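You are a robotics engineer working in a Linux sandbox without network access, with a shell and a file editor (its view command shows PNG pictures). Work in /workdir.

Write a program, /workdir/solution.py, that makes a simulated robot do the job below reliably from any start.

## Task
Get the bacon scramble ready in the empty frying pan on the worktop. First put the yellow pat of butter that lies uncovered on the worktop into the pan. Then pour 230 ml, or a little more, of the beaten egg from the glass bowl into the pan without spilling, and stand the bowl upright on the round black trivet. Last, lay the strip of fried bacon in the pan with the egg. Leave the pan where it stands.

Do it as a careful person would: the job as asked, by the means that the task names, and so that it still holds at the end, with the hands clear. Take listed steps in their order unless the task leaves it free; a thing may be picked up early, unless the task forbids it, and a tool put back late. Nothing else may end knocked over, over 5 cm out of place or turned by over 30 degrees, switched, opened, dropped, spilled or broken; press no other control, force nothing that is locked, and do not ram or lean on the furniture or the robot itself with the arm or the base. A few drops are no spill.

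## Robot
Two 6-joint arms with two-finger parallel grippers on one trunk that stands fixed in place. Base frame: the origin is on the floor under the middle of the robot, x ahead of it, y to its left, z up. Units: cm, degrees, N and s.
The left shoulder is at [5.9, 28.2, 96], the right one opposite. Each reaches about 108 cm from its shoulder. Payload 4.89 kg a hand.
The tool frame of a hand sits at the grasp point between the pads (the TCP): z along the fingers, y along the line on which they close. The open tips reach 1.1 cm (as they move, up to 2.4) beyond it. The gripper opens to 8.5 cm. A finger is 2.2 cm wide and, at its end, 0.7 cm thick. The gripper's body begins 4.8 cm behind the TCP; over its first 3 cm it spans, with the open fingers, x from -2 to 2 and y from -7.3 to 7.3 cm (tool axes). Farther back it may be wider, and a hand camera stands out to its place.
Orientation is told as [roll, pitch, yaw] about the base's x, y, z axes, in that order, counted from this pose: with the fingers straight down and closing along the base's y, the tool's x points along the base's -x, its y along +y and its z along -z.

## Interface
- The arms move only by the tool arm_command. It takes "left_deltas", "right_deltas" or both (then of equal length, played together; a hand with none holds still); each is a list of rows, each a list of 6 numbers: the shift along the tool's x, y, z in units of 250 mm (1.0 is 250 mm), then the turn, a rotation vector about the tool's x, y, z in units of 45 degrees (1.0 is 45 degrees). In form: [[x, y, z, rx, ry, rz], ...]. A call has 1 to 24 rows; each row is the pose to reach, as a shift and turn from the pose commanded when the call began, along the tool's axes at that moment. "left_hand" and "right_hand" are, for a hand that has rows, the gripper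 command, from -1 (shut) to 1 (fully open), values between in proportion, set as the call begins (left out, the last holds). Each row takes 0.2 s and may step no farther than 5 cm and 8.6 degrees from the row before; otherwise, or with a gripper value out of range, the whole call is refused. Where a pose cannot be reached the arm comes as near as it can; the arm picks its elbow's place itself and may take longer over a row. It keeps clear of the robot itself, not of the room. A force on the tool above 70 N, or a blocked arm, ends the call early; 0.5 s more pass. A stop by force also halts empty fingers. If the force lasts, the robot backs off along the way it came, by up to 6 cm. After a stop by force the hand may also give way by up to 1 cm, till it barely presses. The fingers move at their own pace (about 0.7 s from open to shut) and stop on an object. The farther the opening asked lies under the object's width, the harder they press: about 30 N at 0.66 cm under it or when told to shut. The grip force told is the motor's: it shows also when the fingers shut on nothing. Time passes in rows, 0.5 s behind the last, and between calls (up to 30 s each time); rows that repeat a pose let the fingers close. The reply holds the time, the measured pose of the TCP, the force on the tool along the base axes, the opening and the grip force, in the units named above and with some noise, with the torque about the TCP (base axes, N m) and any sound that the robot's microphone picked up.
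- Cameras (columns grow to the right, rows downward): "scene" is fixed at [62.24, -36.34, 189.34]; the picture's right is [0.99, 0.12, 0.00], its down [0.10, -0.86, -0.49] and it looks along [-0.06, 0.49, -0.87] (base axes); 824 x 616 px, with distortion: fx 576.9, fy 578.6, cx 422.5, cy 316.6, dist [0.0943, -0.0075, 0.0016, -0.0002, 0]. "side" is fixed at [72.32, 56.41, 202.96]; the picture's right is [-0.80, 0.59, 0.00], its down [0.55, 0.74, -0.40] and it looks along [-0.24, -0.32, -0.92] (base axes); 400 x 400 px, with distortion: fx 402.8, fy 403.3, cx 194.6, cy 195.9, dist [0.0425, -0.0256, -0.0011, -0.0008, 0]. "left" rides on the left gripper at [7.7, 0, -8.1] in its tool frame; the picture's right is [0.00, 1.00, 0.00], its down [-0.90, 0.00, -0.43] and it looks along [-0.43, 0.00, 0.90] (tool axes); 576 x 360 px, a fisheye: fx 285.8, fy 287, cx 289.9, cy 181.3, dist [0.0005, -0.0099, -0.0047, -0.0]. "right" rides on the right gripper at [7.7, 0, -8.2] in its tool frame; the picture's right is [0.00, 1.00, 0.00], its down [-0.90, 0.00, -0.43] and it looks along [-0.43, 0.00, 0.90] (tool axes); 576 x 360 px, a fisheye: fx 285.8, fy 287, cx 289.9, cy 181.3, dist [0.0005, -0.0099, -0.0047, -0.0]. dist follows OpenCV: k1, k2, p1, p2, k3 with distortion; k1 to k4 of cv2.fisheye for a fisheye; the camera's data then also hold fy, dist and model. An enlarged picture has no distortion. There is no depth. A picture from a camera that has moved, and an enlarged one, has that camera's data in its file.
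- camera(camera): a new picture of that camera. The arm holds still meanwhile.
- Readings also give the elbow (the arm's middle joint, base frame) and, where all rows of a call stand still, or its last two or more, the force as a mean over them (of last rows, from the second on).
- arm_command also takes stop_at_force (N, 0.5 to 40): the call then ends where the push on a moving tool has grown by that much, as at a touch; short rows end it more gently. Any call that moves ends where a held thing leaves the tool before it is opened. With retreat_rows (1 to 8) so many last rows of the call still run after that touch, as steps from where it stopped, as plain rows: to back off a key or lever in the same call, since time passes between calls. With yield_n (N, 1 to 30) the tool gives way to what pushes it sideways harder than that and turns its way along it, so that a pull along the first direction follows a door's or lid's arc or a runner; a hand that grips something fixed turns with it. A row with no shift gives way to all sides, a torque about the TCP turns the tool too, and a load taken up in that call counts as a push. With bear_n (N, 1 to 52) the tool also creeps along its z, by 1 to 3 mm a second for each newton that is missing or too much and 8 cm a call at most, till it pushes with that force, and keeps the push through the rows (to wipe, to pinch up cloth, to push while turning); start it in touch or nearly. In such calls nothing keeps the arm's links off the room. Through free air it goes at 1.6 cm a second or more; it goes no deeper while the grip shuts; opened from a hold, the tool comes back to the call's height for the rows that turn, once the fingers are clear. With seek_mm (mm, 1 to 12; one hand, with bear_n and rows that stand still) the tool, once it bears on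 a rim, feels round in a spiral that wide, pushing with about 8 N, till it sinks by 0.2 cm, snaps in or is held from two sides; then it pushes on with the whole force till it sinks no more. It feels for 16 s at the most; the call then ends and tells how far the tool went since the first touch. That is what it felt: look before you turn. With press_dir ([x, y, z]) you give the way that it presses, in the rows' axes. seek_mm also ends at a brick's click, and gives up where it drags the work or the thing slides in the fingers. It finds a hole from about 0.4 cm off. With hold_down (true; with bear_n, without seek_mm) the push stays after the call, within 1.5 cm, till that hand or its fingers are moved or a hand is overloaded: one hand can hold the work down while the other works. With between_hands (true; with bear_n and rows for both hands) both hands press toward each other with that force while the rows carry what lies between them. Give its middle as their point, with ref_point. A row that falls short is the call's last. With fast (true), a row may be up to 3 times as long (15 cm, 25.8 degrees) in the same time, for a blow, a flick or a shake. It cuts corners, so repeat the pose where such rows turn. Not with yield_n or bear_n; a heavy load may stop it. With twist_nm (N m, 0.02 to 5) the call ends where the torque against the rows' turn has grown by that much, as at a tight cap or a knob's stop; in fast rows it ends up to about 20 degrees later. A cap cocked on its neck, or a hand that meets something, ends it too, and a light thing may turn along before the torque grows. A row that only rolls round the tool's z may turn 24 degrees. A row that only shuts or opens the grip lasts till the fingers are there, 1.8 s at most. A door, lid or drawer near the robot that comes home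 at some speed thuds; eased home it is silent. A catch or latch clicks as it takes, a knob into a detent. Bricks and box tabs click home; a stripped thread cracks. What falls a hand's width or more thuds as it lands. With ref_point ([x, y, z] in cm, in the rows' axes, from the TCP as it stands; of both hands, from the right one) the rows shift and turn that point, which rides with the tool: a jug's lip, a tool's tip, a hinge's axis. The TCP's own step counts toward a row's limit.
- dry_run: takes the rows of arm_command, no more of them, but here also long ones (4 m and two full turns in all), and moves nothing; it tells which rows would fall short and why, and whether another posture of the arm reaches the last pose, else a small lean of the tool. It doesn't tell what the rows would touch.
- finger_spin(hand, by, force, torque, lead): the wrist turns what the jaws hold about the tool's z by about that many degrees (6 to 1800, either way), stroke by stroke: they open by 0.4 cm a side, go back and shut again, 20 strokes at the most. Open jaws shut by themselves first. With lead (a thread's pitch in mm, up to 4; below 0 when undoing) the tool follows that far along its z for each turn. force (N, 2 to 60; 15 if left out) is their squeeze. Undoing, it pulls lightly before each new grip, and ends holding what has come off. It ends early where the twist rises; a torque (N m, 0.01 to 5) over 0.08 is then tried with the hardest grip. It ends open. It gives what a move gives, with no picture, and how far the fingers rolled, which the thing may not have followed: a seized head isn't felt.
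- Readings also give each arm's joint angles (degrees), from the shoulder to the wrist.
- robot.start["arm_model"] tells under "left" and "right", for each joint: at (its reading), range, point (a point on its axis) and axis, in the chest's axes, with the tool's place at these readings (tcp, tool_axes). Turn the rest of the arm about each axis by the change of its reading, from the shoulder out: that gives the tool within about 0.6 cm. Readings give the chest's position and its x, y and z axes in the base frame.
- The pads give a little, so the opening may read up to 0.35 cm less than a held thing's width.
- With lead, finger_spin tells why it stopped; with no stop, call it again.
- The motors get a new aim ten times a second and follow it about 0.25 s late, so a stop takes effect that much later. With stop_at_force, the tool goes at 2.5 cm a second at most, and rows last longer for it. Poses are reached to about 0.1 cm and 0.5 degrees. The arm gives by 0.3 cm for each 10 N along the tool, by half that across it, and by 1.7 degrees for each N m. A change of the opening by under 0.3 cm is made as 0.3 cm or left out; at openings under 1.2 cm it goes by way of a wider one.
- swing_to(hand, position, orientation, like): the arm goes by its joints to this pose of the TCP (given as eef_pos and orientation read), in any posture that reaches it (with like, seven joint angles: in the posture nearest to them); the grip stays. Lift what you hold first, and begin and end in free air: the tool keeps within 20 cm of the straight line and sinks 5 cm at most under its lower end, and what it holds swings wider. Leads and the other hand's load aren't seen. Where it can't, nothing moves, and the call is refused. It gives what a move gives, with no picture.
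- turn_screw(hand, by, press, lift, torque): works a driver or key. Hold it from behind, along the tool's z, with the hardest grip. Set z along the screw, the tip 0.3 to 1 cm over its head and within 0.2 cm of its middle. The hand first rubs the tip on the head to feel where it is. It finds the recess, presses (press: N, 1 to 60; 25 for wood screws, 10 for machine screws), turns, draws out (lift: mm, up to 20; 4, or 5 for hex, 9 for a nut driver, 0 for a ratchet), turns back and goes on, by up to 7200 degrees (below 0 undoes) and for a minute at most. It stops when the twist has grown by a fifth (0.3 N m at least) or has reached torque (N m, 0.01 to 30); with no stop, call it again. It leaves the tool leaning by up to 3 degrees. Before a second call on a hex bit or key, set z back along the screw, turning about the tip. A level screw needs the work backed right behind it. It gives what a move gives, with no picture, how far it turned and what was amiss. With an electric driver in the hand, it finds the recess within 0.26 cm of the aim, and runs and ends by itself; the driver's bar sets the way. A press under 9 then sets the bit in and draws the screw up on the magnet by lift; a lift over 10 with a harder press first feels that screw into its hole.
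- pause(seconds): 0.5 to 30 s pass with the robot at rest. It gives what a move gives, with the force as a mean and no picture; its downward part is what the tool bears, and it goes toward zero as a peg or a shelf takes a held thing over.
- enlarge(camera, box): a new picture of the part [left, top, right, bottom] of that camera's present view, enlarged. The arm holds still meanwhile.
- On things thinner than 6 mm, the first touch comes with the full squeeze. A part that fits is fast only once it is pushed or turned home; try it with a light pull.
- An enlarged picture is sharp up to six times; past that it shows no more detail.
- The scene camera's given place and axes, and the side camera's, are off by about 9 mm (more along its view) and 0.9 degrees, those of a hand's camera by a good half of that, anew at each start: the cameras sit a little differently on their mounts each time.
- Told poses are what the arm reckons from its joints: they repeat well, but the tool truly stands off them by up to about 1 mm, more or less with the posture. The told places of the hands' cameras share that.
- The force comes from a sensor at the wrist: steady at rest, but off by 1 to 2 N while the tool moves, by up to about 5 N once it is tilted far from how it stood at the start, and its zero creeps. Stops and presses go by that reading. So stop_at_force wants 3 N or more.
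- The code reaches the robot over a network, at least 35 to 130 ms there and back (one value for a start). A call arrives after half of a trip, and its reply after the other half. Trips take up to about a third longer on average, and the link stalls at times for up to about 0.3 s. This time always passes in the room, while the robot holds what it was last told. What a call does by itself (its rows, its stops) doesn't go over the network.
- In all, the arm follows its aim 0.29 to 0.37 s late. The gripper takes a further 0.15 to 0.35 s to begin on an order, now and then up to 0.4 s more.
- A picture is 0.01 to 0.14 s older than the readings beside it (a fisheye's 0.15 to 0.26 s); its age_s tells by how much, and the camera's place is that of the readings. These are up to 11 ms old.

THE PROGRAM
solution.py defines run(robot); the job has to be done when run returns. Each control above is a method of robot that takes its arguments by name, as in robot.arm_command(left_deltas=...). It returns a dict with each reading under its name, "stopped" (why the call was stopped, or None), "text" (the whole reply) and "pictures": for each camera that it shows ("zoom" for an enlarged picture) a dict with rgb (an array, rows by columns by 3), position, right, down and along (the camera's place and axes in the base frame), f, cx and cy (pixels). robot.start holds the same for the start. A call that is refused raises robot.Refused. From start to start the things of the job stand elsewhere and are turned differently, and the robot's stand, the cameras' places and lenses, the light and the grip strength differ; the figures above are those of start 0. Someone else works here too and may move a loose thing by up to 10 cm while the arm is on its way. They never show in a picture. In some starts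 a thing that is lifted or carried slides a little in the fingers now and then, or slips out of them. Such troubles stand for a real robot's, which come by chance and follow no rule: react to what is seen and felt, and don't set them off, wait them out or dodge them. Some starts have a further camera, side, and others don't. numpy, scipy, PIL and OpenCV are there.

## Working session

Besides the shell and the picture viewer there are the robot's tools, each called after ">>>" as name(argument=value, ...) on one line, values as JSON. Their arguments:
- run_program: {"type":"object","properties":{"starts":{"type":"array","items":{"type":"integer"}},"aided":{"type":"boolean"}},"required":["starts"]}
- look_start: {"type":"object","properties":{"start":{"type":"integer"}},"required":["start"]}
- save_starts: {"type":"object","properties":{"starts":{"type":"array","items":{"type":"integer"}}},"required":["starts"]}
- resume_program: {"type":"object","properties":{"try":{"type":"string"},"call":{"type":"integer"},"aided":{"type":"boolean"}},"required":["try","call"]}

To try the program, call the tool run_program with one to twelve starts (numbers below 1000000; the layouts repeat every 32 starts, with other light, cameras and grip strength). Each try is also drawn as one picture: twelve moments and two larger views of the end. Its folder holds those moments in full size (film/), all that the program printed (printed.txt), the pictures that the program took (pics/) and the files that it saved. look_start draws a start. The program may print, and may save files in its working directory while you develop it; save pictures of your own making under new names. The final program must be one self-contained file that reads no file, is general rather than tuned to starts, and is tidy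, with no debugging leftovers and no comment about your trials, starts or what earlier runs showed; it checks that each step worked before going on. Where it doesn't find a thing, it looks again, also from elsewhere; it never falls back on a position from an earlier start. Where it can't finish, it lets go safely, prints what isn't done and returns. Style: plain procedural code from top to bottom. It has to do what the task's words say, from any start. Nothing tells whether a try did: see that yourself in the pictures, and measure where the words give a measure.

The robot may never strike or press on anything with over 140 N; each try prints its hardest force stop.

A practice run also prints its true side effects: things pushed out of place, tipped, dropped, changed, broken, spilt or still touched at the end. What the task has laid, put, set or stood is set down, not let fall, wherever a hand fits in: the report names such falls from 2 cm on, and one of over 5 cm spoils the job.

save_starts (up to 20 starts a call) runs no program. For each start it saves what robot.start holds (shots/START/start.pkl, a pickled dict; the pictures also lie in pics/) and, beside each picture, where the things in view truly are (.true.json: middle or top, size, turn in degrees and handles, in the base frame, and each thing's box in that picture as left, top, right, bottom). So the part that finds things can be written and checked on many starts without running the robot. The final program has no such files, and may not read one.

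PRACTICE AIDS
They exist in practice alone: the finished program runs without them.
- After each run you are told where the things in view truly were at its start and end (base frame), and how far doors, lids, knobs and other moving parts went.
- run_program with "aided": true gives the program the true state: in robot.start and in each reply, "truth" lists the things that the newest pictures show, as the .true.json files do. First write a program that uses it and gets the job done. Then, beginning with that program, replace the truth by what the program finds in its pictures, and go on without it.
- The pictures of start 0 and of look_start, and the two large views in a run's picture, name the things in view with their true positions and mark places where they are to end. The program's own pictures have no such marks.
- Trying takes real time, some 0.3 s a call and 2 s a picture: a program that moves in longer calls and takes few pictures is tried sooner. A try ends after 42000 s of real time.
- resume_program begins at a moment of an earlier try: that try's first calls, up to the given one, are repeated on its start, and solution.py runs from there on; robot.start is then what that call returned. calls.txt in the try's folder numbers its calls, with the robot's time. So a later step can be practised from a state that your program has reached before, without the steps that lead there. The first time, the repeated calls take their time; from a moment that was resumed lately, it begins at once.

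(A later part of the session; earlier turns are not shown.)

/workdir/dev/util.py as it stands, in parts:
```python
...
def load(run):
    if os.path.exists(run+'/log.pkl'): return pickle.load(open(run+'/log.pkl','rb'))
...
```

>>> run_program(starts=[0,29,11], aided=true)

```text
start 0: the program ran to its end; ended at 140 s after 99 calls; force stops 0; side effects: egg bowl is still touched; picture: runs/007_start0/film.png
truly, at the start (base frame, cm): pat of butter middle [58.0, 0.0, 91.7]; pan top [63.3, 37.9, 91.4], turned 121.0 degrees; glass mixing bowl middle [78.0, 10.0, 94.8], turned -90.0 degrees; frying pan middle [58.4, 46.1, 95.2], turned 121.0 degrees; trivet top [52.3, -18.6, 92.8], turned 87.0 degrees; strip of fried bacon middle [51.6, 8.8, 91.3], turned -47.0 degrees; trivet middle [52.3, -18.6, 91.9], turned 87.0 degrees
truly, at the end (base frame, cm): pat of butter middle [58.0, 0.0, 91.7]; pan top [63.3, 37.9, 91.4], turned 121.0 degrees; glass mixing bowl middle [78.1, 9.8, 94.8], turned -97.0 degrees; frying pan middle [58.4, 46.1, 95.2], turned 121.0 degrees; trivet top [52.3, -18.6, 92.8], turned 87.0 degrees; strip of fried bacon middle [51.6, 8.8, 91.3], turned -47.0 degrees; whisk middle [80.0, -4.9, 93.0], turned 159.0 degrees; egg carton lid middle [106.5, 23.0, 96.9], turned to -0.0 degrees (shut 0.0, open 150.0); top drawer middle [74.1, 40.0, 77.6], slid to 0.0 (shut 0.0, open 63.0); egg carton middle [106.5, 23.0, 92.7], turned -90.0 degrees; ramekin middle [103.2, 1.0, 93.3], turned -90.0 degrees; toaster browning dial middle [86.7, 48.5, 94.8], turned to 100.0 degrees (shut 0.0, open 250.0); salt shaker middle [112.5, 6.5, 95.4], turned -90.0 degrees; toaster cancel button middle [87.0, 54.5, 94.8], slid to -0.0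 (shut 0.0, open 0.2); pepper mill middle [112.0, -1.0, 100.0], turned -90.0 degrees; toaster lever middle [97.6, 51.5, 103.6], slid to -0.0 (shut 0.0, open 7.6)
truly, parts that move: toaster browning dial turns from 0 (shut) to 250 (open) degrees: 100 at the start, 100 to 100 on the way, 100 at the end; top drawer slides from 0 (shut) to 630 (open) mm: 0 at the start, 0 to 0 on the way, 0 at the end; egg carton lid turns from 0 (shut) to 150 (open) degrees: -0 at the start, -0 to -0 on the way, -0 at the end; toaster cancel button slides from 0 (shut) to 2 (open) mm: -0 at the start, -0 to -0 on the way, -0 at the end; toaster lever slides from 0 (shut) to 76 (open) mm: -0 at the start, -0 to -0 on the way, -0 at the end; second drawer slides from 0 (shut) to 630 (open) mm: 0 at the start, 0 to 0 on the way, 0 at the end; range oven dial turns from 0 (shut) to 260 (open) degrees: 0 at the start, 0 to 0 on the way, 0 at the end
TR lift t54 d[0.0 -0.0 0.0] tilt0 w0.52 f29 Fz-8.7 |
TR check t57 d[-0.0 0.1 0.0] tilt1 w0.52 f29 Fz-7.9 |
TR pan t87 d[0.1 -0.0 -0.0] tilt0 w0.52 f29 Fz-8.5 |
TR 25 t89 d[0.0 -0.0 0.1] tilt25 w0.52 f28 Fz-6.9 |
TR tilt40 t95 d[0.0 -0.1 0.0] tilt40 w0.52 f29 Fz-5.4 |
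TR back t104 d[0.1 0.0 -0.7] tilt1 w0.52 f28 Fz-7.3 |
TR check t108 d[0.1 -0.1 -1.3] tilt1 w0.44 f28 Fz-7.9 |
TR above t140 d[0.3 -0.0 -2.3] tilt0 w0.36 f27 Fz9.4 |

start 29: the program ran to its end; ended at 220 s after 151 calls; force stops 0; side effects: egg bowl is still touched; picture: runs/007_start29/film.png
truly, at the start (base frame, cm): pat of butter middle [58.0, 0.0, 91.7]; pan top [59.7, 38.2, 91.4], turned 100.0 degrees; glass mixing bowl middle [78.0, 10.0, 94.8], turned -90.0 degrees; frying pan middle [58.0, 47.6, 95.2], turned 100.0 degrees; trivet top [53.0, -13.2, 92.8], turned -78.0 degrees; strip of fried bacon middle [49.7, 12.0, 91.3], turned -122.0 degrees; trivet middle [53.0, -13.2, 91.9], turned -78.0 degrees
truly, at the end (base frame, cm): pat of butter middle [58.0, 0.0, 91.7]; pan top [59.7, 38.2, 91.4], turned 100.0 degrees; glass mixing bowl middle [62.3, 45.1, 99.6], turned -131.0 degrees; frying pan middle [58.0, 47.6, 95.2], turned 100.0 degrees; trivet top [53.0, -13.2, 92.8], turned -78.0 degrees; strip of fried bacon middle [49.7, 12.0, 91.3], turned -122.0 degrees; toaster browning dial middle [86.7, 48.5, 94.8], turned to 100.0 degrees (shut 0.0, open 250.0); toaster cancel button middle [87.0, 54.5, 94.8], slid to -0.0 (shut 0.0, open 0.2); top drawer middle [74.1, 40.0, 77.6], slid to 0.0 (shut 0.0, open 63.0); toaster lever middle [97.6, 51.5, 103.6], slid to -0.0 (shut 0.0, open 7.6); toaster middle [100.7, 51.5, 100.5], turned -90.0 degrees; range oven dial middle [47.3, 78.5, 85.3], turned to 0.0 degrees (shut 0.0, open 260.0); second drawer middle [74.1, 40.0, 63.3], slid to 0.0 (shut 0.0, open 63.0)
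truly, parts that move: toaster browning dial turns from 0 (shut) to 250 (open) degrees: 100 at the start, 100 to 100 on the way, 100 at the end; top drawer slides from 0 (shut) to 630 (open) mm: 0 at the start, 0 to 0 on the way, 0 at the end; toaster cancel button slides from 0 (shut) to 2 (open) mm: -0 at the start, -0 to -0 on the way, -0 at the end; egg carton lid turns from 0 (shut) to 150 (open) degrees: -0 at the start, -0 to -0 on the way, -0 at the end; toaster lever slides from 0 (shut) to 76 (open) mm: -0 at the start, -0 to -0 on the way, -0 at the end; range oven dial turns from 0 (shut) to 260 (open) degrees: 0 at the start, 0 to 0 on the way, 0 at the end; second drawer slides from 0 (shut) to 630 (open) mm: 0 at the start, 0 to 0 on the way, 0 at the end
TR lift t48 d[-0.1 0.0 -0.1] tilt1 w0.53 f38 Fz-8.8 |
TR check t50 d[-0.0 -0.0 -0.0] tilt1 w0.53 f38 Fz-8.4 |
TR pan t82 d[0.1 -0.1 -0.0] tilt0 w0.53 f37 Fz-8.2 |
TR 25 t85 d[0.0 -0.1 -0.0] tilt25 w0.53 f38 Fz-8.8 |
TR tilt40 t91 d[0.0 -0.1 -0.1] tilt40 w0.53 f38 Fz-7.2 |
TR back t100 d[0.1 -0.1 0.0] tilt0 w0.53 f37 Fz-6.7 |
TR check t104 d[0.0 -0.0 0.0] tilt0 w0.53 f38 Fz-6.7 |
TR above t139 d[-0.0 -0.0 -0.0] tilt0 w0.53 f37 Fz-6.1 |
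TR lift t168 d[-0.0 0.0 0.1] tilt1 w0.53 f38 Fz-7.1 |
TR check t170 d[0.1 0.1 -1.7] tilt1 w0.55 f37 Fz-6.8 |
TR pan t202 d[0.2 0.0 -1.8] tilt2 w0.55 f37 Fz-7.3 |
TR 25 t205 d[0.2 -0.1 -1.9] tilt25 w0.55 f38 Fz-7.4 |
TR tilt52 t211 d[0.2 -0.0 -1.8] tilt52 w0.53 f37 Fz-5.9 |
TR back t220 d[0.2 0.0 -2.1] tilt1 w0.53 f37 Fz-4.8 |

start 11: the program ran to its end; ended at 482 s after 374 calls; force stops 0; side effects: none; picture: runs/007_start11/film.png
truly, at the start (base frame, cm): pat of butter middle [58.0, 0.0, 91.7]; pan top [59.5, 40.5, 91.4], turned 63.0 degrees; glass mixing bowl middle [76.5, 12.1, 94.8], turned 93.0 degrees; frying pan middle [63.9, 49.0, 95.2], turned 63.0 degrees; trivet top [51.9, -15.6, 92.8], turned -26.0 degrees; strip of fried bacon middle [59.6, 12.1, 91.3], turned 101.0 degrees; trivet middle [51.9, -15.6, 91.9], turned -26.0 degrees
truly, at the end (base frame, cm): pat of butter middle [58.0, 0.0, 91.7]; pan top [59.5, 40.5, 91.4], turned 63.0 degrees; glass mixing bowl middle [76.9, 12.1, 94.8], turned 98.0 degrees; frying pan middle [63.9, 49.0, 95.2], turned 63.0 degrees; trivet top [51.9, -15.6, 92.8], turned -26.0 degrees; strip of fried bacon middle [59.6, 12.1, 91.3], turned 101.0 degrees; whisk middle [80.0, -4.9, 93.0], turned 159.0 degrees; ramekin middle [103.2, 1.0, 93.3], turned -90.0 degrees; egg carton lid middle [106.5, 23.0, 96.9], turned to -0.0 degrees (shut 0.0, open 150.0); egg carton middle [106.5, 23.0, 92.7], turned -90.0 degrees; salt shaker middle [112.5, 6.5, 95.4], turned -90.0 degrees; toaster browning dial middle [86.7, 48.5, 94.8], turned to 100.0 degrees (shut 0.0, open 250.0); pepper mill middle [112.0, -1.0, 100.0], turned -90.0 degrees; top drawer middle [74.1, 40.0, 77.6], slid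 to 0.0 (shut 0.0, open 63.0); lid middle [113.0, -8.5, 108.7], turned -90.0 degrees; hot sauce bottle middle [113.0, -8.5, 100.1], turned -90.0 degrees
truly, parts that move: toaster browning dial turns from 0 (shut) to 250 (open) degrees: 100 at the start, 100 to 100 on the way, 100 at the end; top drawer slides from 0 (shut) to 630 (open) mm: 0 at the start, 0 to 0 on the way, 0 at the end; egg carton lid turns from 0 (shut) to 150 (open) degrees: -0 at the start, -0 to -0 on the way, -0 at the end; toaster lever slides from 0 (shut) to 76 (open) mm: -0 at the start, -0 to -0 on the way, -0 at the end; toaster cancel button slides from 0 (shut) to 2 (open) mm: -0 at the start, -0 to -0 on the way, -0 at the end; second drawer slides from 0 (shut) to 630 (open) mm: 0 at the start, 0 to 0 on the way, 0 at the end; range oven dial turns from 0 (shut) to 260 (open) degrees: 0 at the start, 0 to 0 on the way, 0 at the end
TR lift t44 d[-0.0 0.1 0.1] tilt1 w0.58 f23 Fz-8.6 |
TR check t47 d[0.1 0.1 0.1] tilt1 w0.58 f23 Fz-8.2 |
TR pan t77 d[-0.0 -0.0 0.0] tilt0 w0.58 f23 Fz-8.4 |
TR 25 t80 d[-0.0 0.0 0.1] tilt25 w0.50 f23 Fz-8.8 |
TR tilt44 t85 d[0.0 0.1 0.0] tilt44 w0.50 f23 Fz-7.3 |
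TR back t94 d[0.0 0.0 0.0] tilt1 w0.50 f22 Fz-5.9 |
TR check t98 d[0.0 0.1 0.1] tilt0 w0.50 f23 Fz-6.2 |
TR above t130 d[0.0 0.1 0.1] tilt0 w0.50 f22 Fz-5.8 |
TR lift t156 d[-0.0 0.0 -0.1] tilt1 w0.50 f23 Fz-6.8 |
TR check t159 d[0.0 0.0 -0.0] tilt1 w0.50 f22 Fz-6.0 |
TR pan t189 d[0.0 0.0 -0.1] tilt0 w0.50 f23 Fz-6.0 |
TR 25 t191 d[0.0 -0.0 -0.0] tilt25 w0.50 f22 Fz-6.9 |
TR tilt55 t197 d[-0.0 0.0 -0.0] tilt55 w0.50 f22 Fz-5.5 |
TR back t206 d[0.1 0.0 -0.0] tilt0 w0.50 f22 Fz-4.5 |
TR check t210 d[0.0 -0.0 -0.0] tilt0 w0.50 f22 Fz-5.4 |
TR above t242 d[0.1 0.1 -0.1] tilt1 w0.50 f23 Fz-5.0 |
TR lift t268 d[0.0 0.1 -0.0] tilt0 w0.47 f22 Fz-5.7 |
TR check t270 d[0.0 0.1 -0.0] tilt0 w0.47 f22 Fz-5.3 |
TR pan t300 d[-0.0 -0.0 -0.0] tilt0 w0.47 f23 Fz-4.8 |
TR 25 t303 d[-0.0 0.0 -0.0] tilt25 w0.47 f22 Fz-6.0 |
TR tilt66 t308 d[0.0 0.1 -0.0] tilt66 w0.47 f22 Fz-4.5 |
TR back t317 d[0.1 0.0 0.0] tilt0 w0.47 f22 Fz-3.9 |
TR check t321 d[0.0 0.1 -0.0] tilt0 w0.47 f22 Fz-4.4 |
TR above t353 d[0.1 0.1 -0.0] tilt0 w0.47 f22 Fz-3.9 |
TR lift t379 d[0.1 0.1 0.0] tilt1 w0.47 f21 Fz-5.0 |
TR check t381 d[0.1 0.1 -0.0] tilt0 w0.47 f22 Fz-4.7 |
TR pan t411 d[0.0 0.1 0.0] tilt0 w0.47 f22 Fz-4.4 |
TR 25 t414 d[0.0 0.1 -0.0] tilt25 w0.47 f22 Fz-5.3 |
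TR tilt85 t420 d[-0.0 0.1 -0.0] tilt85 w0.47 f22 Fz-3.1 |
TR back t429 d[-0.0 0.0 0.0] tilt0 w0.47 f22 Fz-3.4 |
TR check t433 d[0.0 0.0 0.0] tilt1 w0.47 f22 Fz-3.8 |
TR above t465 d[0.0 0.0 -0.0] tilt0 w0.47 f22 Fz-2.9 |
```

```bash
cd /workdir && ls && cat dev/base.py && cat dev/move0.py
```

```text
dev
pics
runs
shots
solution.py
start0
import cv2
import numpy as np
from scipy import ndimage, optimize
from scipy.spatial.transform import Rotation

DOWN = np.diag([-1.0, 1.0, -1.0])
UP = np.array([0.0, 0.0, 1.0])
SIDE = {"left": 1.0, "right": -1.0}
S = {}


def turn(vector):
    return Rotation.from_rotvec(np.asarray(vector, float), degrees=True).as_matrix()


def turn_vector(matrix):
    return Rotation.from_matrix(matrix).as_rotvec(degrees=True)


def heading(angle):
    return np.array([np.cos(np.radians(angle)), np.sin(np.radians(angle)), 0.0])


def bearing(vector):
    return float(np.degrees(np.arctan2(vector[1], vector[0])))


def wrap(angle):
    return (angle + 180.0) % 360.0 - 180.0


def pose(position, axes):
    frame = np.eye(4)
    frame[:3, :3] = axes
    frame[:3, 3] = position
    return frame


def shifted(frame, offset):
    return pose(frame[:3, 3] + offset, frame[:3, :3])


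def down_pose(position, yaw=0.0, pitch=0.0):
    return pose(position, turn(UP * yaw) @ turn([0, pitch, 0]) @ DOWN)


def read_pose(reply, hand):
    axes = Rotation.from_euler("xyz", reply[hand + "_orientation"], degrees=True).as_matrix()
    return pose(reply[hand + "_eef_pos"], axes @ DOWN)


def tool(hand):
    return read_pose(S["last"], hand)


def call(control, **arguments):
    reply = getattr(S["robot"], control)(**arguments)
    S["last"] = {**S["last"], **reply}
    return reply


def arm_geometry(start, hand):
    model = start["arm_model"][hand]
    points = np.array(model["point"]) + start["chest position"]
    tcp = np.array(model["tcp"]) + start["chest position"]
    across, spoke = np.array(model["axis"][1]), np.array(model["axis"][5]) * SIDE[hand]

    def span(a, b):
        return np.linalg.norm(np.cross(points[b] - points[a], across))

    wrist = points[5] + spoke * ((tcp - points[5]) @ spoke)
    return {"base": points[0], "upper": span(1, 3), "fore": span(3, 4), "offset": (wrist - points[0]) @ across,
            "spoke": np.linalg.norm(wrist - points[5]), "hand": np.linalg.norm(tcp - wrist),
            "range": np.array(model["range"])[[0, 1, 3, 4, 5, 6]]}


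def joints_for(hand, frames):
    arm, side = S["arms"][hand], SIDE[hand]
    frames = np.asarray(frames)
    x_axis, z_axis = frames[..., :3, 0], frames[..., :3, 2]
    wrist = frames[..., :3, 3] - arm["hand"] * z_axis - arm["base"]
    with np.errstate(invalid="ignore"):
        swing = np.arctan2(wrist[..., 1], wrist[..., 0]) - np.arcsin(arm["offset"] / np.hypot(wrist[..., 0], wrist[..., 1]))
        out = np.stack([np.cos(swing), np.sin(swing), 0 * swing], -1)
        across = np.cross(UP, out)
        spoke = np.cross(z_axis, across)
        spoke /= np.linalg.norm(spoke, axis=-1, keepdims=True)
        end = wrist - arm["spoke"] * spoke
        reach, rise = (end * out).sum(-1), end[..., 2]
        elbow = np.arccos((reach ** 2 + rise ** 2 - arm["upper"] ** 2 - arm["fore"] ** 2) / (2 * arm["upper"] * arm["fore"]))
        shoulder = np.arctan2(reach, rise) - np.arctan2(arm["fore"] * np.sin(elbow), arm["upper"] + arm["fore"] * np.cos(elbow))
        dip = np.arctan2(-spoke[..., 2], (spoke * out).sum(-1))
        lean = np.arcsin((z_axis * across).sum(-1))
        roll = np.arctan2((np.cross(-spoke, x_axis) * z_axis).sum(-1), (-spoke * x_axis).sum(-1))
    return np.degrees(np.stack([-side * swing, shoulder, elbow, shoulder + elbow - dip, np.pi / 2 + side * lean, -side * roll], -1))


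def camera_axes(picture):
    return np.array([picture["right"], picture["down"], picture["along"]]).T


def project(picture, points):
    local = (np.asarray(points, float) - picture["position"]) @ camera_axes(picture)
    k = picture.get("dist", np.zeros(5))
    if picture.get("model") == "fisheye":
        radius = np.hypot(local[..., 0], local[..., 1]) + 1e-9
        angle = np.arctan2(radius, local[..., 2])
        square = np.minimum(angle, 1.4) ** 2
        scale = angle * (1 + square * (k[0] + square * (k[1] + square * (k[2] + square * k[3])))) / radius
        u, v = local[..., 0] * scale, local[..., 1] * scale
    else:
        depth = np.maximum(local[..., 2], 1e-3)
        x, y = local[..., 0] / depth, local[..., 1] / depth
        square = np.minimum(x * x + y * y, 1.5)
        scale = 1 + square * (k[0] + square * (k[1] + square * k[4]))
        u = x * scale + 2 * k[2] * x * y + k[3] * (square + 2 * x * x)
        v = y * scale + 2 * k[3] * x * y + k[2] * (square + 2 * y * y)
    return np.stack([picture["f"] * u + picture["cx"], picture.get("fy", picture["f"]) * v + picture["cy"]], -1)


def rays(picture, pixels):
    matrix = np.array([[picture["f"], 0, picture["cx"]], [0, picture.get("fy", picture["f"]), picture["cy"]], [0, 0, 1]])
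    pixels = np.asarray(pixels, float).reshape(-1, 1, 2)
    undo = cv2.fisheye.undistortPoints if picture.get("model") == "fisheye" else cv2.undistortPoints
    flat = undo(pixels, matrix, np.asarray(picture.get("dist", np.zeros(5)), float)).reshape(-1, 2)
    directions = np.column_stack([flat, np.ones(len(flat))]) @ camera_axes(picture).T
    return directions / np.linalg.norm(directions, axis=1, keepdims=True)


def on_level(picture, pixels, height):
    directions = rays(picture, pixels)
    return picture["position"] + directions * ((height - picture["position"][2]) / directions[:, 2:])


def between(start, goal, shares):
    spin = turn_vector(goal[:3, :3] @ start[:3, :3].T)
    return [pose(start[:3, 3] + s * (goal[:3, 3] - start[:3, 3]), turn(spin * s) @ start[:3, :3]) for s in shares]


def rows_for(start, frames):
    local = [np.linalg.inv(start) @ f for f in frames]
    return [[*(f[:3, 3] / 25).tolist(), *(turn_vector(f[:3, :3]) / 45).tolist()] for f in local]


def follow(hand, frames, grip=None, **options):
    if grip is not None:
        options[hand + "_hand"] = float(np.clip(grip / 4.25 - 1, -1, 1))
    return call("arm_command", **{hand + "_deltas": rows_for(tool(hand), frames)}, **options)


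def move(hand, goal, pace=3.0, grip=None, **options):
    start = tool(hand)
    size = max(np.linalg.norm(goal[:3, 3] - start[:3, 3]), np.linalg.norm(turn_vector(goal[:3, :3] @ start[:3, :3].T)) / 1.7)
    legs = max(1, int(np.ceil(size / pace / 24)))
    for target in between(start, goal, np.arange(1, legs + 1) / legs):
        count = int(np.clip(np.ceil(size / legs / pace), 2, 24))
        t = np.arange(1, count + 1) / count
        reply = follow(hand, between(tool(hand), target, t * t * (3 - 2 * t)), grip, **options)
        if reply["stopped"]:
            break
    return reply


def setup(robot):
    S.update(robot=robot, last=dict(robot.start), arms={h: arm_geometry(robot.start, h) for h in SIDE}, log=[])


def snap(cam, tag=""):
    r = call("camera", camera=cam)
    p = r["pictures"][cam]
    S["log"].append((tag, cam, p, {k: v for k, v in S["last"].items() if k not in ("pictures", "arm_model")}))
    return p


def dump():
    import pickle
    pickle.dump(S["log"], open("log.pkl", "wb"))


def things(reply):
    return {t["name"] + ("_top" if "top" in t else ""): t for t in reply["truth"]}


def show(tag, hand="left"):
    r = S["last"]
    print(tag, r["time_s"], r[hand + "_eef_pos"], r[hand + "_orientation"], "F", r[hand + "_wrist_force"], "T", r[hand + "_torque"], "w", r[hand + "_grip_width"], r[hand + "_finger_force"], r["stopped"])


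def still(hand="left", rows=3, grip=None):
    return follow(hand, [tool(hand)] * rows, grip)


def weigh(tag, seconds=2):
    r = call("pause", seconds=seconds)
    print(tag, r["time_s"], r["left_eef_pos"], r["left_orientation"], "meanF", r.get("left_mean force"), "T", r["left_torque"], "w", r["left_grip_width"], r["left_finger_force"], "R", r.get("right_mean force"))
    S["log"].append((tag, "force", None, {k: v for k, v in S["last"].items() if k not in ("pictures", "arm_model")}))


def zoom(cam, point, half, tag=""):
    p = S["robot"].start["pictures"][cam]
    u, v = project(p, point)
    d = half * p["f"] / np.linalg.norm(p["position"] - point)
    h, w = p["rgb"].shape[:2]
    r = call("enlarge", camera=cam, box=[max(0, int(u - d)), max(0, int(v - d * 0.75)), min(w, int(u + d)), min(h, int(v + d * 0.75))])
    S["log"].append((tag, "zoom", r["pictures"]["zoom"], {k: v for k, v in S["last"].items() if k not in ("pictures", "arm_model")}))


def cam_over(x, y, z, yaw, pitch):
    f = down_pose([0, 0, 0], yaw, pitch)
    c = f[:3, :3] @ np.array([7.7, 0, -8.1])
    return shifted(f, np.array([x, y, z]) - c)


def calib_views():
    for (x, y, z, yaw, pitch) in [(50, 5, 118, 0, 0), (56, 2, 116, 80, 10), (56, 16, 116, -80, -10), (60, 5, 122, -20, 20)]:
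        move("left", cam_over(x, y, z, yaw, pitch))
        call("pause", seconds=0.5)
        snap("left", "calib")


def bowl_at(foot, u, tilt=0.0):
    return pose(foot, turn(UP * u) @ turn([0, tilt, 0]))


def grip_in_bowl(flare=6.0, height=7.2):
    return pose([-7.3, 0, height], turn([0, -flare, 0]) @ turn(UP * 90) @ DOWN)


OUTER = np.array([[0, 0], [4.8, 0], [5.8, 0.6], [6.5, 1.5], [7.0, 3.0], [7.3, 5], [7.7, 7.3], [7.5, 7.5]])


def pour_frame(lip_xy, u, tilt, lowest):
    f = bowl_at([0, 0, 0], u, tilt)
    pts = np.column_stack([OUTER[:, 0], 0 * OUTER[:, 0], OUTER[:, 1]]) @ f[:3, :3].T
    return shifted(f, [lip_xy[0] - pts[-1, 0], lip_xy[1] - pts[-1, 1], lowest - pts[:, 2].min()])
```

```bash
cd /workdir && cat dev/calib.py && cat dev/e5.py && cat dev/util.py && ls runs 2>/dev/null
```

```text
def remounted(picture, mount):
    axes = camera_axes(picture)
    right, down, along = (axes @ turn(mount[:3])).T
    return {**picture, "position": picture["position"] + axes @ mount[3:], "right": right, "down": down, "along": along}


def sample(image, pixels):
    pixels = pixels.astype(np.float32)
    return cv2.remap(image, pixels[..., 0], pixels[..., 1], cv2.INTER_LINEAR, borderValue=0)


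def level_grid(centre, half, step, height):
    ticks = np.arange(-half, half + step / 2, step)
    x, y = np.meshgrid(centre[0] + ticks, centre[1] + ticks, indexing="ij")
    return np.stack([x, y, np.full_like(x, height)], -1)


def grain(picture, grid):
    grey = cv2.cvtColor(picture["rgb"], cv2.COLOR_RGB2GRAY).astype(np.float32)
    flat = sample(grey, project(picture, grid))
    return cv2.GaussianBlur(flat, (0, 0), 1.0) - cv2.GaussianBlur(flat, (0, 0), 5.0)


def grain_matches(first, second, search):
    size, found = 18, []
    for row in range(size + search, first.shape[0] - size - search, 24):
        for column in range(size + search, first.shape[1] - size - search, 24):
            patch = first[row - size:row + size + 1, column - size:column + size + 1]
            if min(patch[:size].std(), patch[size:].std(), patch[:, :size].std(), patch[:, size:].std()) < 3:
                continue
            reach = size + search
            score = cv2.matchTemplate(second[row - reach:row + reach + 1, column - reach:column + reach + 1], patch, cv2.TM_CCOEFF_NORMED)
            _, best, _, (u, v) = cv2.minMaxLoc(score)
            if best > 0.7 and 0 < u < 2 * search and 0 < v < 2 * search:
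                du = (score[v, u + 1] - score[v, u - 1]) / (2 * (2 * best - score[v, u + 1] - score[v, u - 1]))
                dv = (score[v + 1, u] - score[v - 1, u]) / (2 * (2 * best - score[v + 1, u] - score[v - 1, u]))
                found.append([row, column, row + v + dv - search, column + u + du - search])
    return np.array(found).reshape(-1, 4)


def grain_pairs(pictures, views, centre, height, search):
    step = 0.12
    grid = level_grid(centre, 24, step, height)
    maps = [grain(view, grid) for view in views]
    pairs = []
    for a in range(len(views)):
        for b in range(a):
            found = grain_matches(maps[a], maps[b], search)
            ends = [grid[0, 0] + np.column_stack([found[:, k:k + 2] * step, np.zeros(len(found))]) for k in (0, 2)]
            pairs.append([(k, (end - views[k]["position"]) @ camera_axes(views[k])) for k, end in zip((a, b), ends)])
    return pairs


def pair_gaps(pairs, views, height):
    gaps = []
    for pair in pairs:
        spots = []
        for k, local in pair:
            directions = local @ camera_axes(views[k]).T
            spots.append(views[k]["position"][:2] + directions[:, :2] * (height - views[k]["position"][2]) / directions[:, 2:])
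        gaps.append((spots[0] - spots[1]).ravel())
    return np.concatenate(gaps)


def robust_fit(misfit, guess, scale):
    guess = optimize.least_squares(misfit, guess, loss="soft_l1", f_scale=2 * scale).x
    return optimize.least_squares(misfit, guess, loss="cauchy", f_scale=scale)


def fit_mount(pictures, centre, height):
    guess = np.array([0, 0, 0, 0, 0, 0, height], float)
    for search in (25, 5):
        pairs = grain_pairs(pictures, [remounted(p, guess[:6]) for p in pictures], centre, guess[6], search)
        fit = robust_fit(lambda v: np.append(v[:6] * 0.05, pair_gaps(pairs, [remounted(p, v[:6]) for p in pictures], v[6])), guess, 0.03)
        guess = fit.x
    return guess[:6], guess[6], len(fit.fun) // 2, float(np.median(np.abs(fit.fun)))


def aligned(pictures, centre, height):
    views = pictures
    for search in (8, 3):
        pairs = grain_pairs(pictures, views, centre, height, search)

        def moved(values):
            return [remounted(p, v) for p, v in zip(pictures, values.reshape(-1, 6))]

        def misfit(values):
            views = moved(values)
            heights = sum(v["position"][2] - p["position"][2] for v, p in zip(views, pictures))
            return np.concatenate([values * 0.1, [heights * 10], pair_gaps(pairs, views, height)])

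        fit = robust_fit(misfit, np.zeros(6 * len(pictures)), 0.02)
        views = moved(fit.x)
    S["align"] = (len(fit.fun) // 2, float(np.median(np.abs(fit.fun))), fit.x.reshape(-1, 6))
    return views


def yellowness(picture):
    rgb = picture["rgb"].astype(np.float32)
    return (rgb[..., 0] + rgb[..., 1]) / 2 - rgb[..., 2]


def ring(centre, radii, angles):
    outward = np.stack([np.cos(angles), np.sin(angles), 0 * angles], -1)
    return np.asarray(centre) + outward[:, None] * np.atleast_1d(radii)[None, :, None]


def egg_edge(picture, centre, radius, span):
    angles = np.radians(np.arange(0, 360, 2))
    radii = radius + np.linspace(-span - 0.4, span + 0.4, int(100 * span) + 41)
    pixels = project(picture, ring(centre, radii, angles))
    found = []
    for line, values in zip(pixels, sample(yellowness(picture), pixels)):
        inner = np.median(values[:20])
        first = np.argmax(values < 0.3 * inner)
        if inner < 50 or not 20 <= first <= len(values) - 12:
            continue
        if line[first, 0] < 2 or line[first, 1] < 2 or line[first, 1] > picture["rgb"].shape[0] - 3:
            continue
        middle = (np.median(values[first - 14:first - 7]) + np.median(values[first + 5:first + 12])) / 2
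        k = first + 4 - np.argmax(values[first + 4::-1] > middle)
        if values[k] > values[k + 1]:
            found.append(line[k] + (line[k + 1] - line[k]) * (values[k] - middle) / (values[k] - values[k + 1]))
    return np.array(found).reshape(-1, 2)


def egg_disc(views, centre, radius):
    guess = np.append(centre, radius)
    for span in (1.6, 0.5, 0.3):
        edges = [(view, egg_edge(view, guess[:3], guess[3], span)) for view in views]

        def misfit(values):
            return np.concatenate([np.linalg.norm(on_level(v, e, values[2]) - values[:3], axis=1) - values[3] for v, e in edges if len(e)])

        fit = robust_fit(misfit, guess, 0.02)
        guess = fit.x
    return guess, len(fit.fun), float(np.median(np.abs(fit.fun)))


def track(tag, G):
    t = things(S["last"]).get("glass mixing bowl")
    r = S["last"]
    if t is None:
        return
    B = tool("left") @ np.linalg.inv(G)
    d = B[:3, :3].T @ (np.array(t["centre"]) - B[:3, 3]) - [0, 0, 3.75]
    print("TR %s t%.0f d[%.1f %.1f %.1f] tilt%s w%.2f f%.0f Fz%.1f %s|" % (tag, r["time_s"], *d, t["tilt"], r["left_grip_width"], r["left_finger_force"], r["left_wrist_force"][2], (r["stopped"] or "")[:50]), end="\n")
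    if d[2] < -2 or r["left_grip_width"] < 0.1:
        raise ZeroDivisionError


def hand_zoom(p, centre, radius, tag):
    a = np.radians(np.arange(0, 360, 10))
    px = project(p, np.array(centre) + radius * np.stack([np.cos(a), np.sin(a), 0 * a], 1))
    lo, hi = np.maximum(px.min(0) - 4, 0), np.minimum(px.max(0) + 4, [576, 360])
    r = call("enlarge", camera="left", box=[int(lo[0]), int(lo[1]), int(hi[0]), int(hi[1])])
    S["log"].append((tag, "zoom", r["pictures"]["zoom"], {k: v for k, v in S["last"].items() if k not in ("pictures", "arm_model")}))


def disc_views(c, z, d, tag):
    for dx, dy in [(-d, 0), (0.5 * d, 0.87 * d), (0.5 * d, -0.87 * d)]:
        move("left", cam_over(c[0] + dx, c[1] + dy, z, 0, 18), grip=8.5)
        call("pause", seconds=0.5)
        p = snap("left", tag)
        hand_zoom(p, [c[0], c[1], 94.5], 8.5, tag)


def torque(tag, G):
    rows = []
    for i in range(25):
        r = call("pause", seconds=0.5)
        rows.append(r["left_wrist_force"] + r["left_torque"] + r["left_mean force"])
    S["log"].append((tag, "torque", None, {"rows": rows, "tool": tool("left")}))


def body(robot):
    T = things(robot.start)
    move("right", down_pose([30, -55, 125]))
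    for (x, y, z, yaw, pitch) in [(48, -15, 120, 0, 0), (56, 0, 120, 80, 10), (56, 16, 120, -80, -10), (52, 35, 122, -20, 20)]:
        move("left", cam_over(x, y, z, yaw, pitch))
        call("pause", seconds=0.5)
        snap("left", "calib")
    bowl = np.array(T["glass mixing bowl"]["centre"])
    pan = np.array(T["pan_top"]["top"])
    if abs(pan[0] - 63.3) < 0.1:
        for z in (118, 135):
            move("left", down_pose([55, 15, z], 0, -100))
            snap("left", "cupboard")
    G = grip_in_bowl(5.5, 6.4)
    k = int(pan[0] * 10) % 3
    for n, tilt in enumerate([[40, 52, 62, 75], [44, 55, 66, 85], [48, 58, 70, 80]][k]):
        disc_views(bowl, 114, 6, f"bowl{n}")
        bowl = np.array(things(S["last"])["glass mixing bowl"]["centre"])
        pan = np.array(things(S["last"]).get("pan_top", {"top": pan})["top"])
        B = bowl_at([bowl[0], bowl[1], 91], -70)
        move("left", shifted(B @ G, UP * 6), grip=4.0)
        move("left", B @ G, stop_at_force=8)
        still(grip=0, rows=1)
        snap("left", f"closed{n}")
        move("left", shifted(B, UP * 7) @ G, pace=0.8); track("lift", G)
        C = bowl_at([pan[0] + 3, pan[1] - 22, 99], -95)
        move("left", C @ G, pace=2); track("check", G)
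        torque(f"before{n}", G)
        u = -110
        lip = pan[:2]
        move("left", pour_frame(lip, u, 0, 98) @ G, pace=2); track("pan", G)
        follow("left", [pour_frame(lip, u, a, 98) @ G for a in np.linspace(0, 25, 12)[1:]]); track("25", G)
        follow("left", [pour_frame(lip, u, a, 98) @ G for a in np.linspace(25, tilt, 25)[1:]]); track(f"tilt{tilt}", G)
        call("pause", seconds=4)
        snap("left", f"tilt{n}:{tilt}")
        follow("left", [pour_frame(lip, u, a, 98) @ G for a in np.linspace(tilt, 0, 20)[1:]]); track("back", G)
        move("left", C @ G, pace=2); track("check", G)
        call("pause", seconds=1)
        p = snap("left", f"check{n}")
        hand_zoom(p, [pan[0], pan[1], 96], 14, f"check{n}")
        torque(f"after{n}", G)
        move("left", shifted(B, UP * 7) @ G, pace=2)
        move("left", shifted(B, UP * 1.5) @ G, pace=1); track("above", G)
        move("left", shifted(B, UP * -0.3) @ G, pace=0.2, stop_at_force=4)
        still(grip=4, rows=1)
        move("left", shifted(tool("left"), UP * 8))
        move("left", cam_over(pan[0] - 3, pan[1], 122, 0, 18), grip=8.5)
        call("pause", seconds=0.5)
        p = snap("left", f"pan{n}")
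        hand_zoom(p, [pan[0], pan[1], 96], 14, f"pan{n}")
    disc_views(bowl, 114, 6, "bowl4")


def run(robot):
    setup(robot)
    try:
        body(robot)
    except ZeroDivisionError:
        snap("left", "lost")
    dump()
import pickle,sys,time,glob,json,os,re
sys.path.insert(0,'/workdir/dev')
from lib import *
np.set_printoptions(precision=3,suppress=True)
def load(run):
    if os.path.exists(run+'/log.pkl'): return pickle.load(open(run+'/log.pkl','rb'))
def pics(run):
    out=[]
    for f in sorted(glob.glob(run+'/pics/*_left.json'))[1:]:
        p=json.load(open(f))
        for k in ['position','right','down','along','dist']: p[k]=np.array(p[k])
        p['rgb']=cv2.imread(f[:-4]+'png')[...,::-1].copy()
        out.append(p)
    return out
003_start0
004_start0
005_start0
005_start29
005_start6
006_start29
006_start6
007_start0
007_start11
007_start29
```

```bash
cd /workdir && cat dev/lm.py dev/mont.py && python3 -c "
from dev.util import *
for r in ['007_start0','007_start29','007_start11']:
    L=load('runs/'+r)
    print(r,[ (t,c) for t,c,_,_ in L if c!='zoom'][4:])
" && python3 dev/lm.py runs/007_start11 'check0|closed0|tilt0|pan0|check2' 3 520
```

```text
import pickle,sys,cv2,re
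sys.path.insert(0,'/workdir/dev')
from mont import mont
L=pickle.load(open(sys.argv[1]+'/log.pkl','rb'))
sel=[(k,l) for k,l in enumerate(L) if l[2] is not None and re.search(sys.argv[2],l[0]+':'+l[1])]
mont([l[2]['rgb'][...,::-1].copy() for k,l in sel],'/workdir/dev/m0.jpg',int(sys.argv[3]),int(sys.argv[4]),[f'{k} {l[0]}' for k,l in sel])
import sys,cv2,numpy as np
def mont(files,out,cols,w,labels=None):
    ims=[]
    for k,f in enumerate(files):
        im=cv2.imread(f) if isinstance(f,str) else f
        if im is None: im=np.zeros((10,10,3),np.uint8)
        im=cv2.resize(im,(w,int(im.shape[0]*w/im.shape[1])),interpolation=cv2.INTER_AREA if w<im.shape[1] else cv2.INTER_CUBIC)
        cv2.putText(im,str(labels[k]) if labels else (f[-30:] if isinstance(f,str) else str(k)),(4,16),0,0.5,(0,255,255),1)
        ims.append(im)
    h=max(i.shape[0] for i in ims)
    rows=(len(ims)+cols-1)//cols
    M=np.zeros((rows*h,cols*w,3),np.uint8)
    for k,im in enumerate(ims):
        M[k//cols*h:k//cols*h+im.shape[0],k%cols*w:k%cols*w+w]=im
    cv2.imwrite(out,M)
if __name__=='__main__':
    mont(sys.argv[4:],sys.argv[1],int(sys.argv[2]),int(sys.argv[3]))
007_start0 [('cupboard', 'left'), ('cupboard', 'left'), ('bowl0', 'left'), ('bowl0', 'left'), ('bowl0', 'left'), ('closed0', 'left'), ('before0', 'torque'), ('tilt0:40', 'left'), ('check0', 'left'), ('after0', 'torque'), ('lost', 'left')]
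007_start29 [('bowl0', 'left'), ('bowl0', 'left'), ('bowl0', 'left'), ('closed0', 'left'), ('before0', 'torque'), ('tilt0:40', 'left'), ('check0', 'left'), ('after0', 'torque'), ('pan0', 'left'), ('bowl1', 'left'), ('bowl1', 'left'), ('bowl1', 'left'), ('closed1', 'left'), ('before1', 'torque'), ('tilt1:52', 'left'), ('lost', 'left')]
007_start11 [('bowl0', 'left'), ('bowl0', 'left'), ('bowl0', 'left'), ('closed0', 'left'), ('before0', 'torque'), ('tilt0:44', 'left'), ('check0', 'left'), ('after0', 'torque'), ('pan0', 'left'), ('bowl1', 'left'), ('bowl1', 'left'), ('bowl1', 'left'), ('closed1', 'left'), ('before1', 'torque'), ('tilt1:55', 'left'), ('check1', 'left'), ('after1', 'torque'), ('pan1', 'left'), ('bowl2', 'left'), ('bowl2', 'left'), ('bowl2', 'left'), ('closed2', 'left'), ('before2', 'torque'), ('tilt2:66', 'left'), ('check2', 'left'), ('after2', 'torque'), ('pan2', 'left'), ('bowl3', 'left'), ('bowl3', 'left'), ('bowl3', 'left'), ('closed3', 'left'), ('before3', 'torque'), ('tilt3:85', 'left'), ('check3', 'left'), ('after3', 'torque'), ('pan3', 'left'), ('bowl4', 'left'), ('bowl4', 'left'), ('bowl4', 'left')]
```

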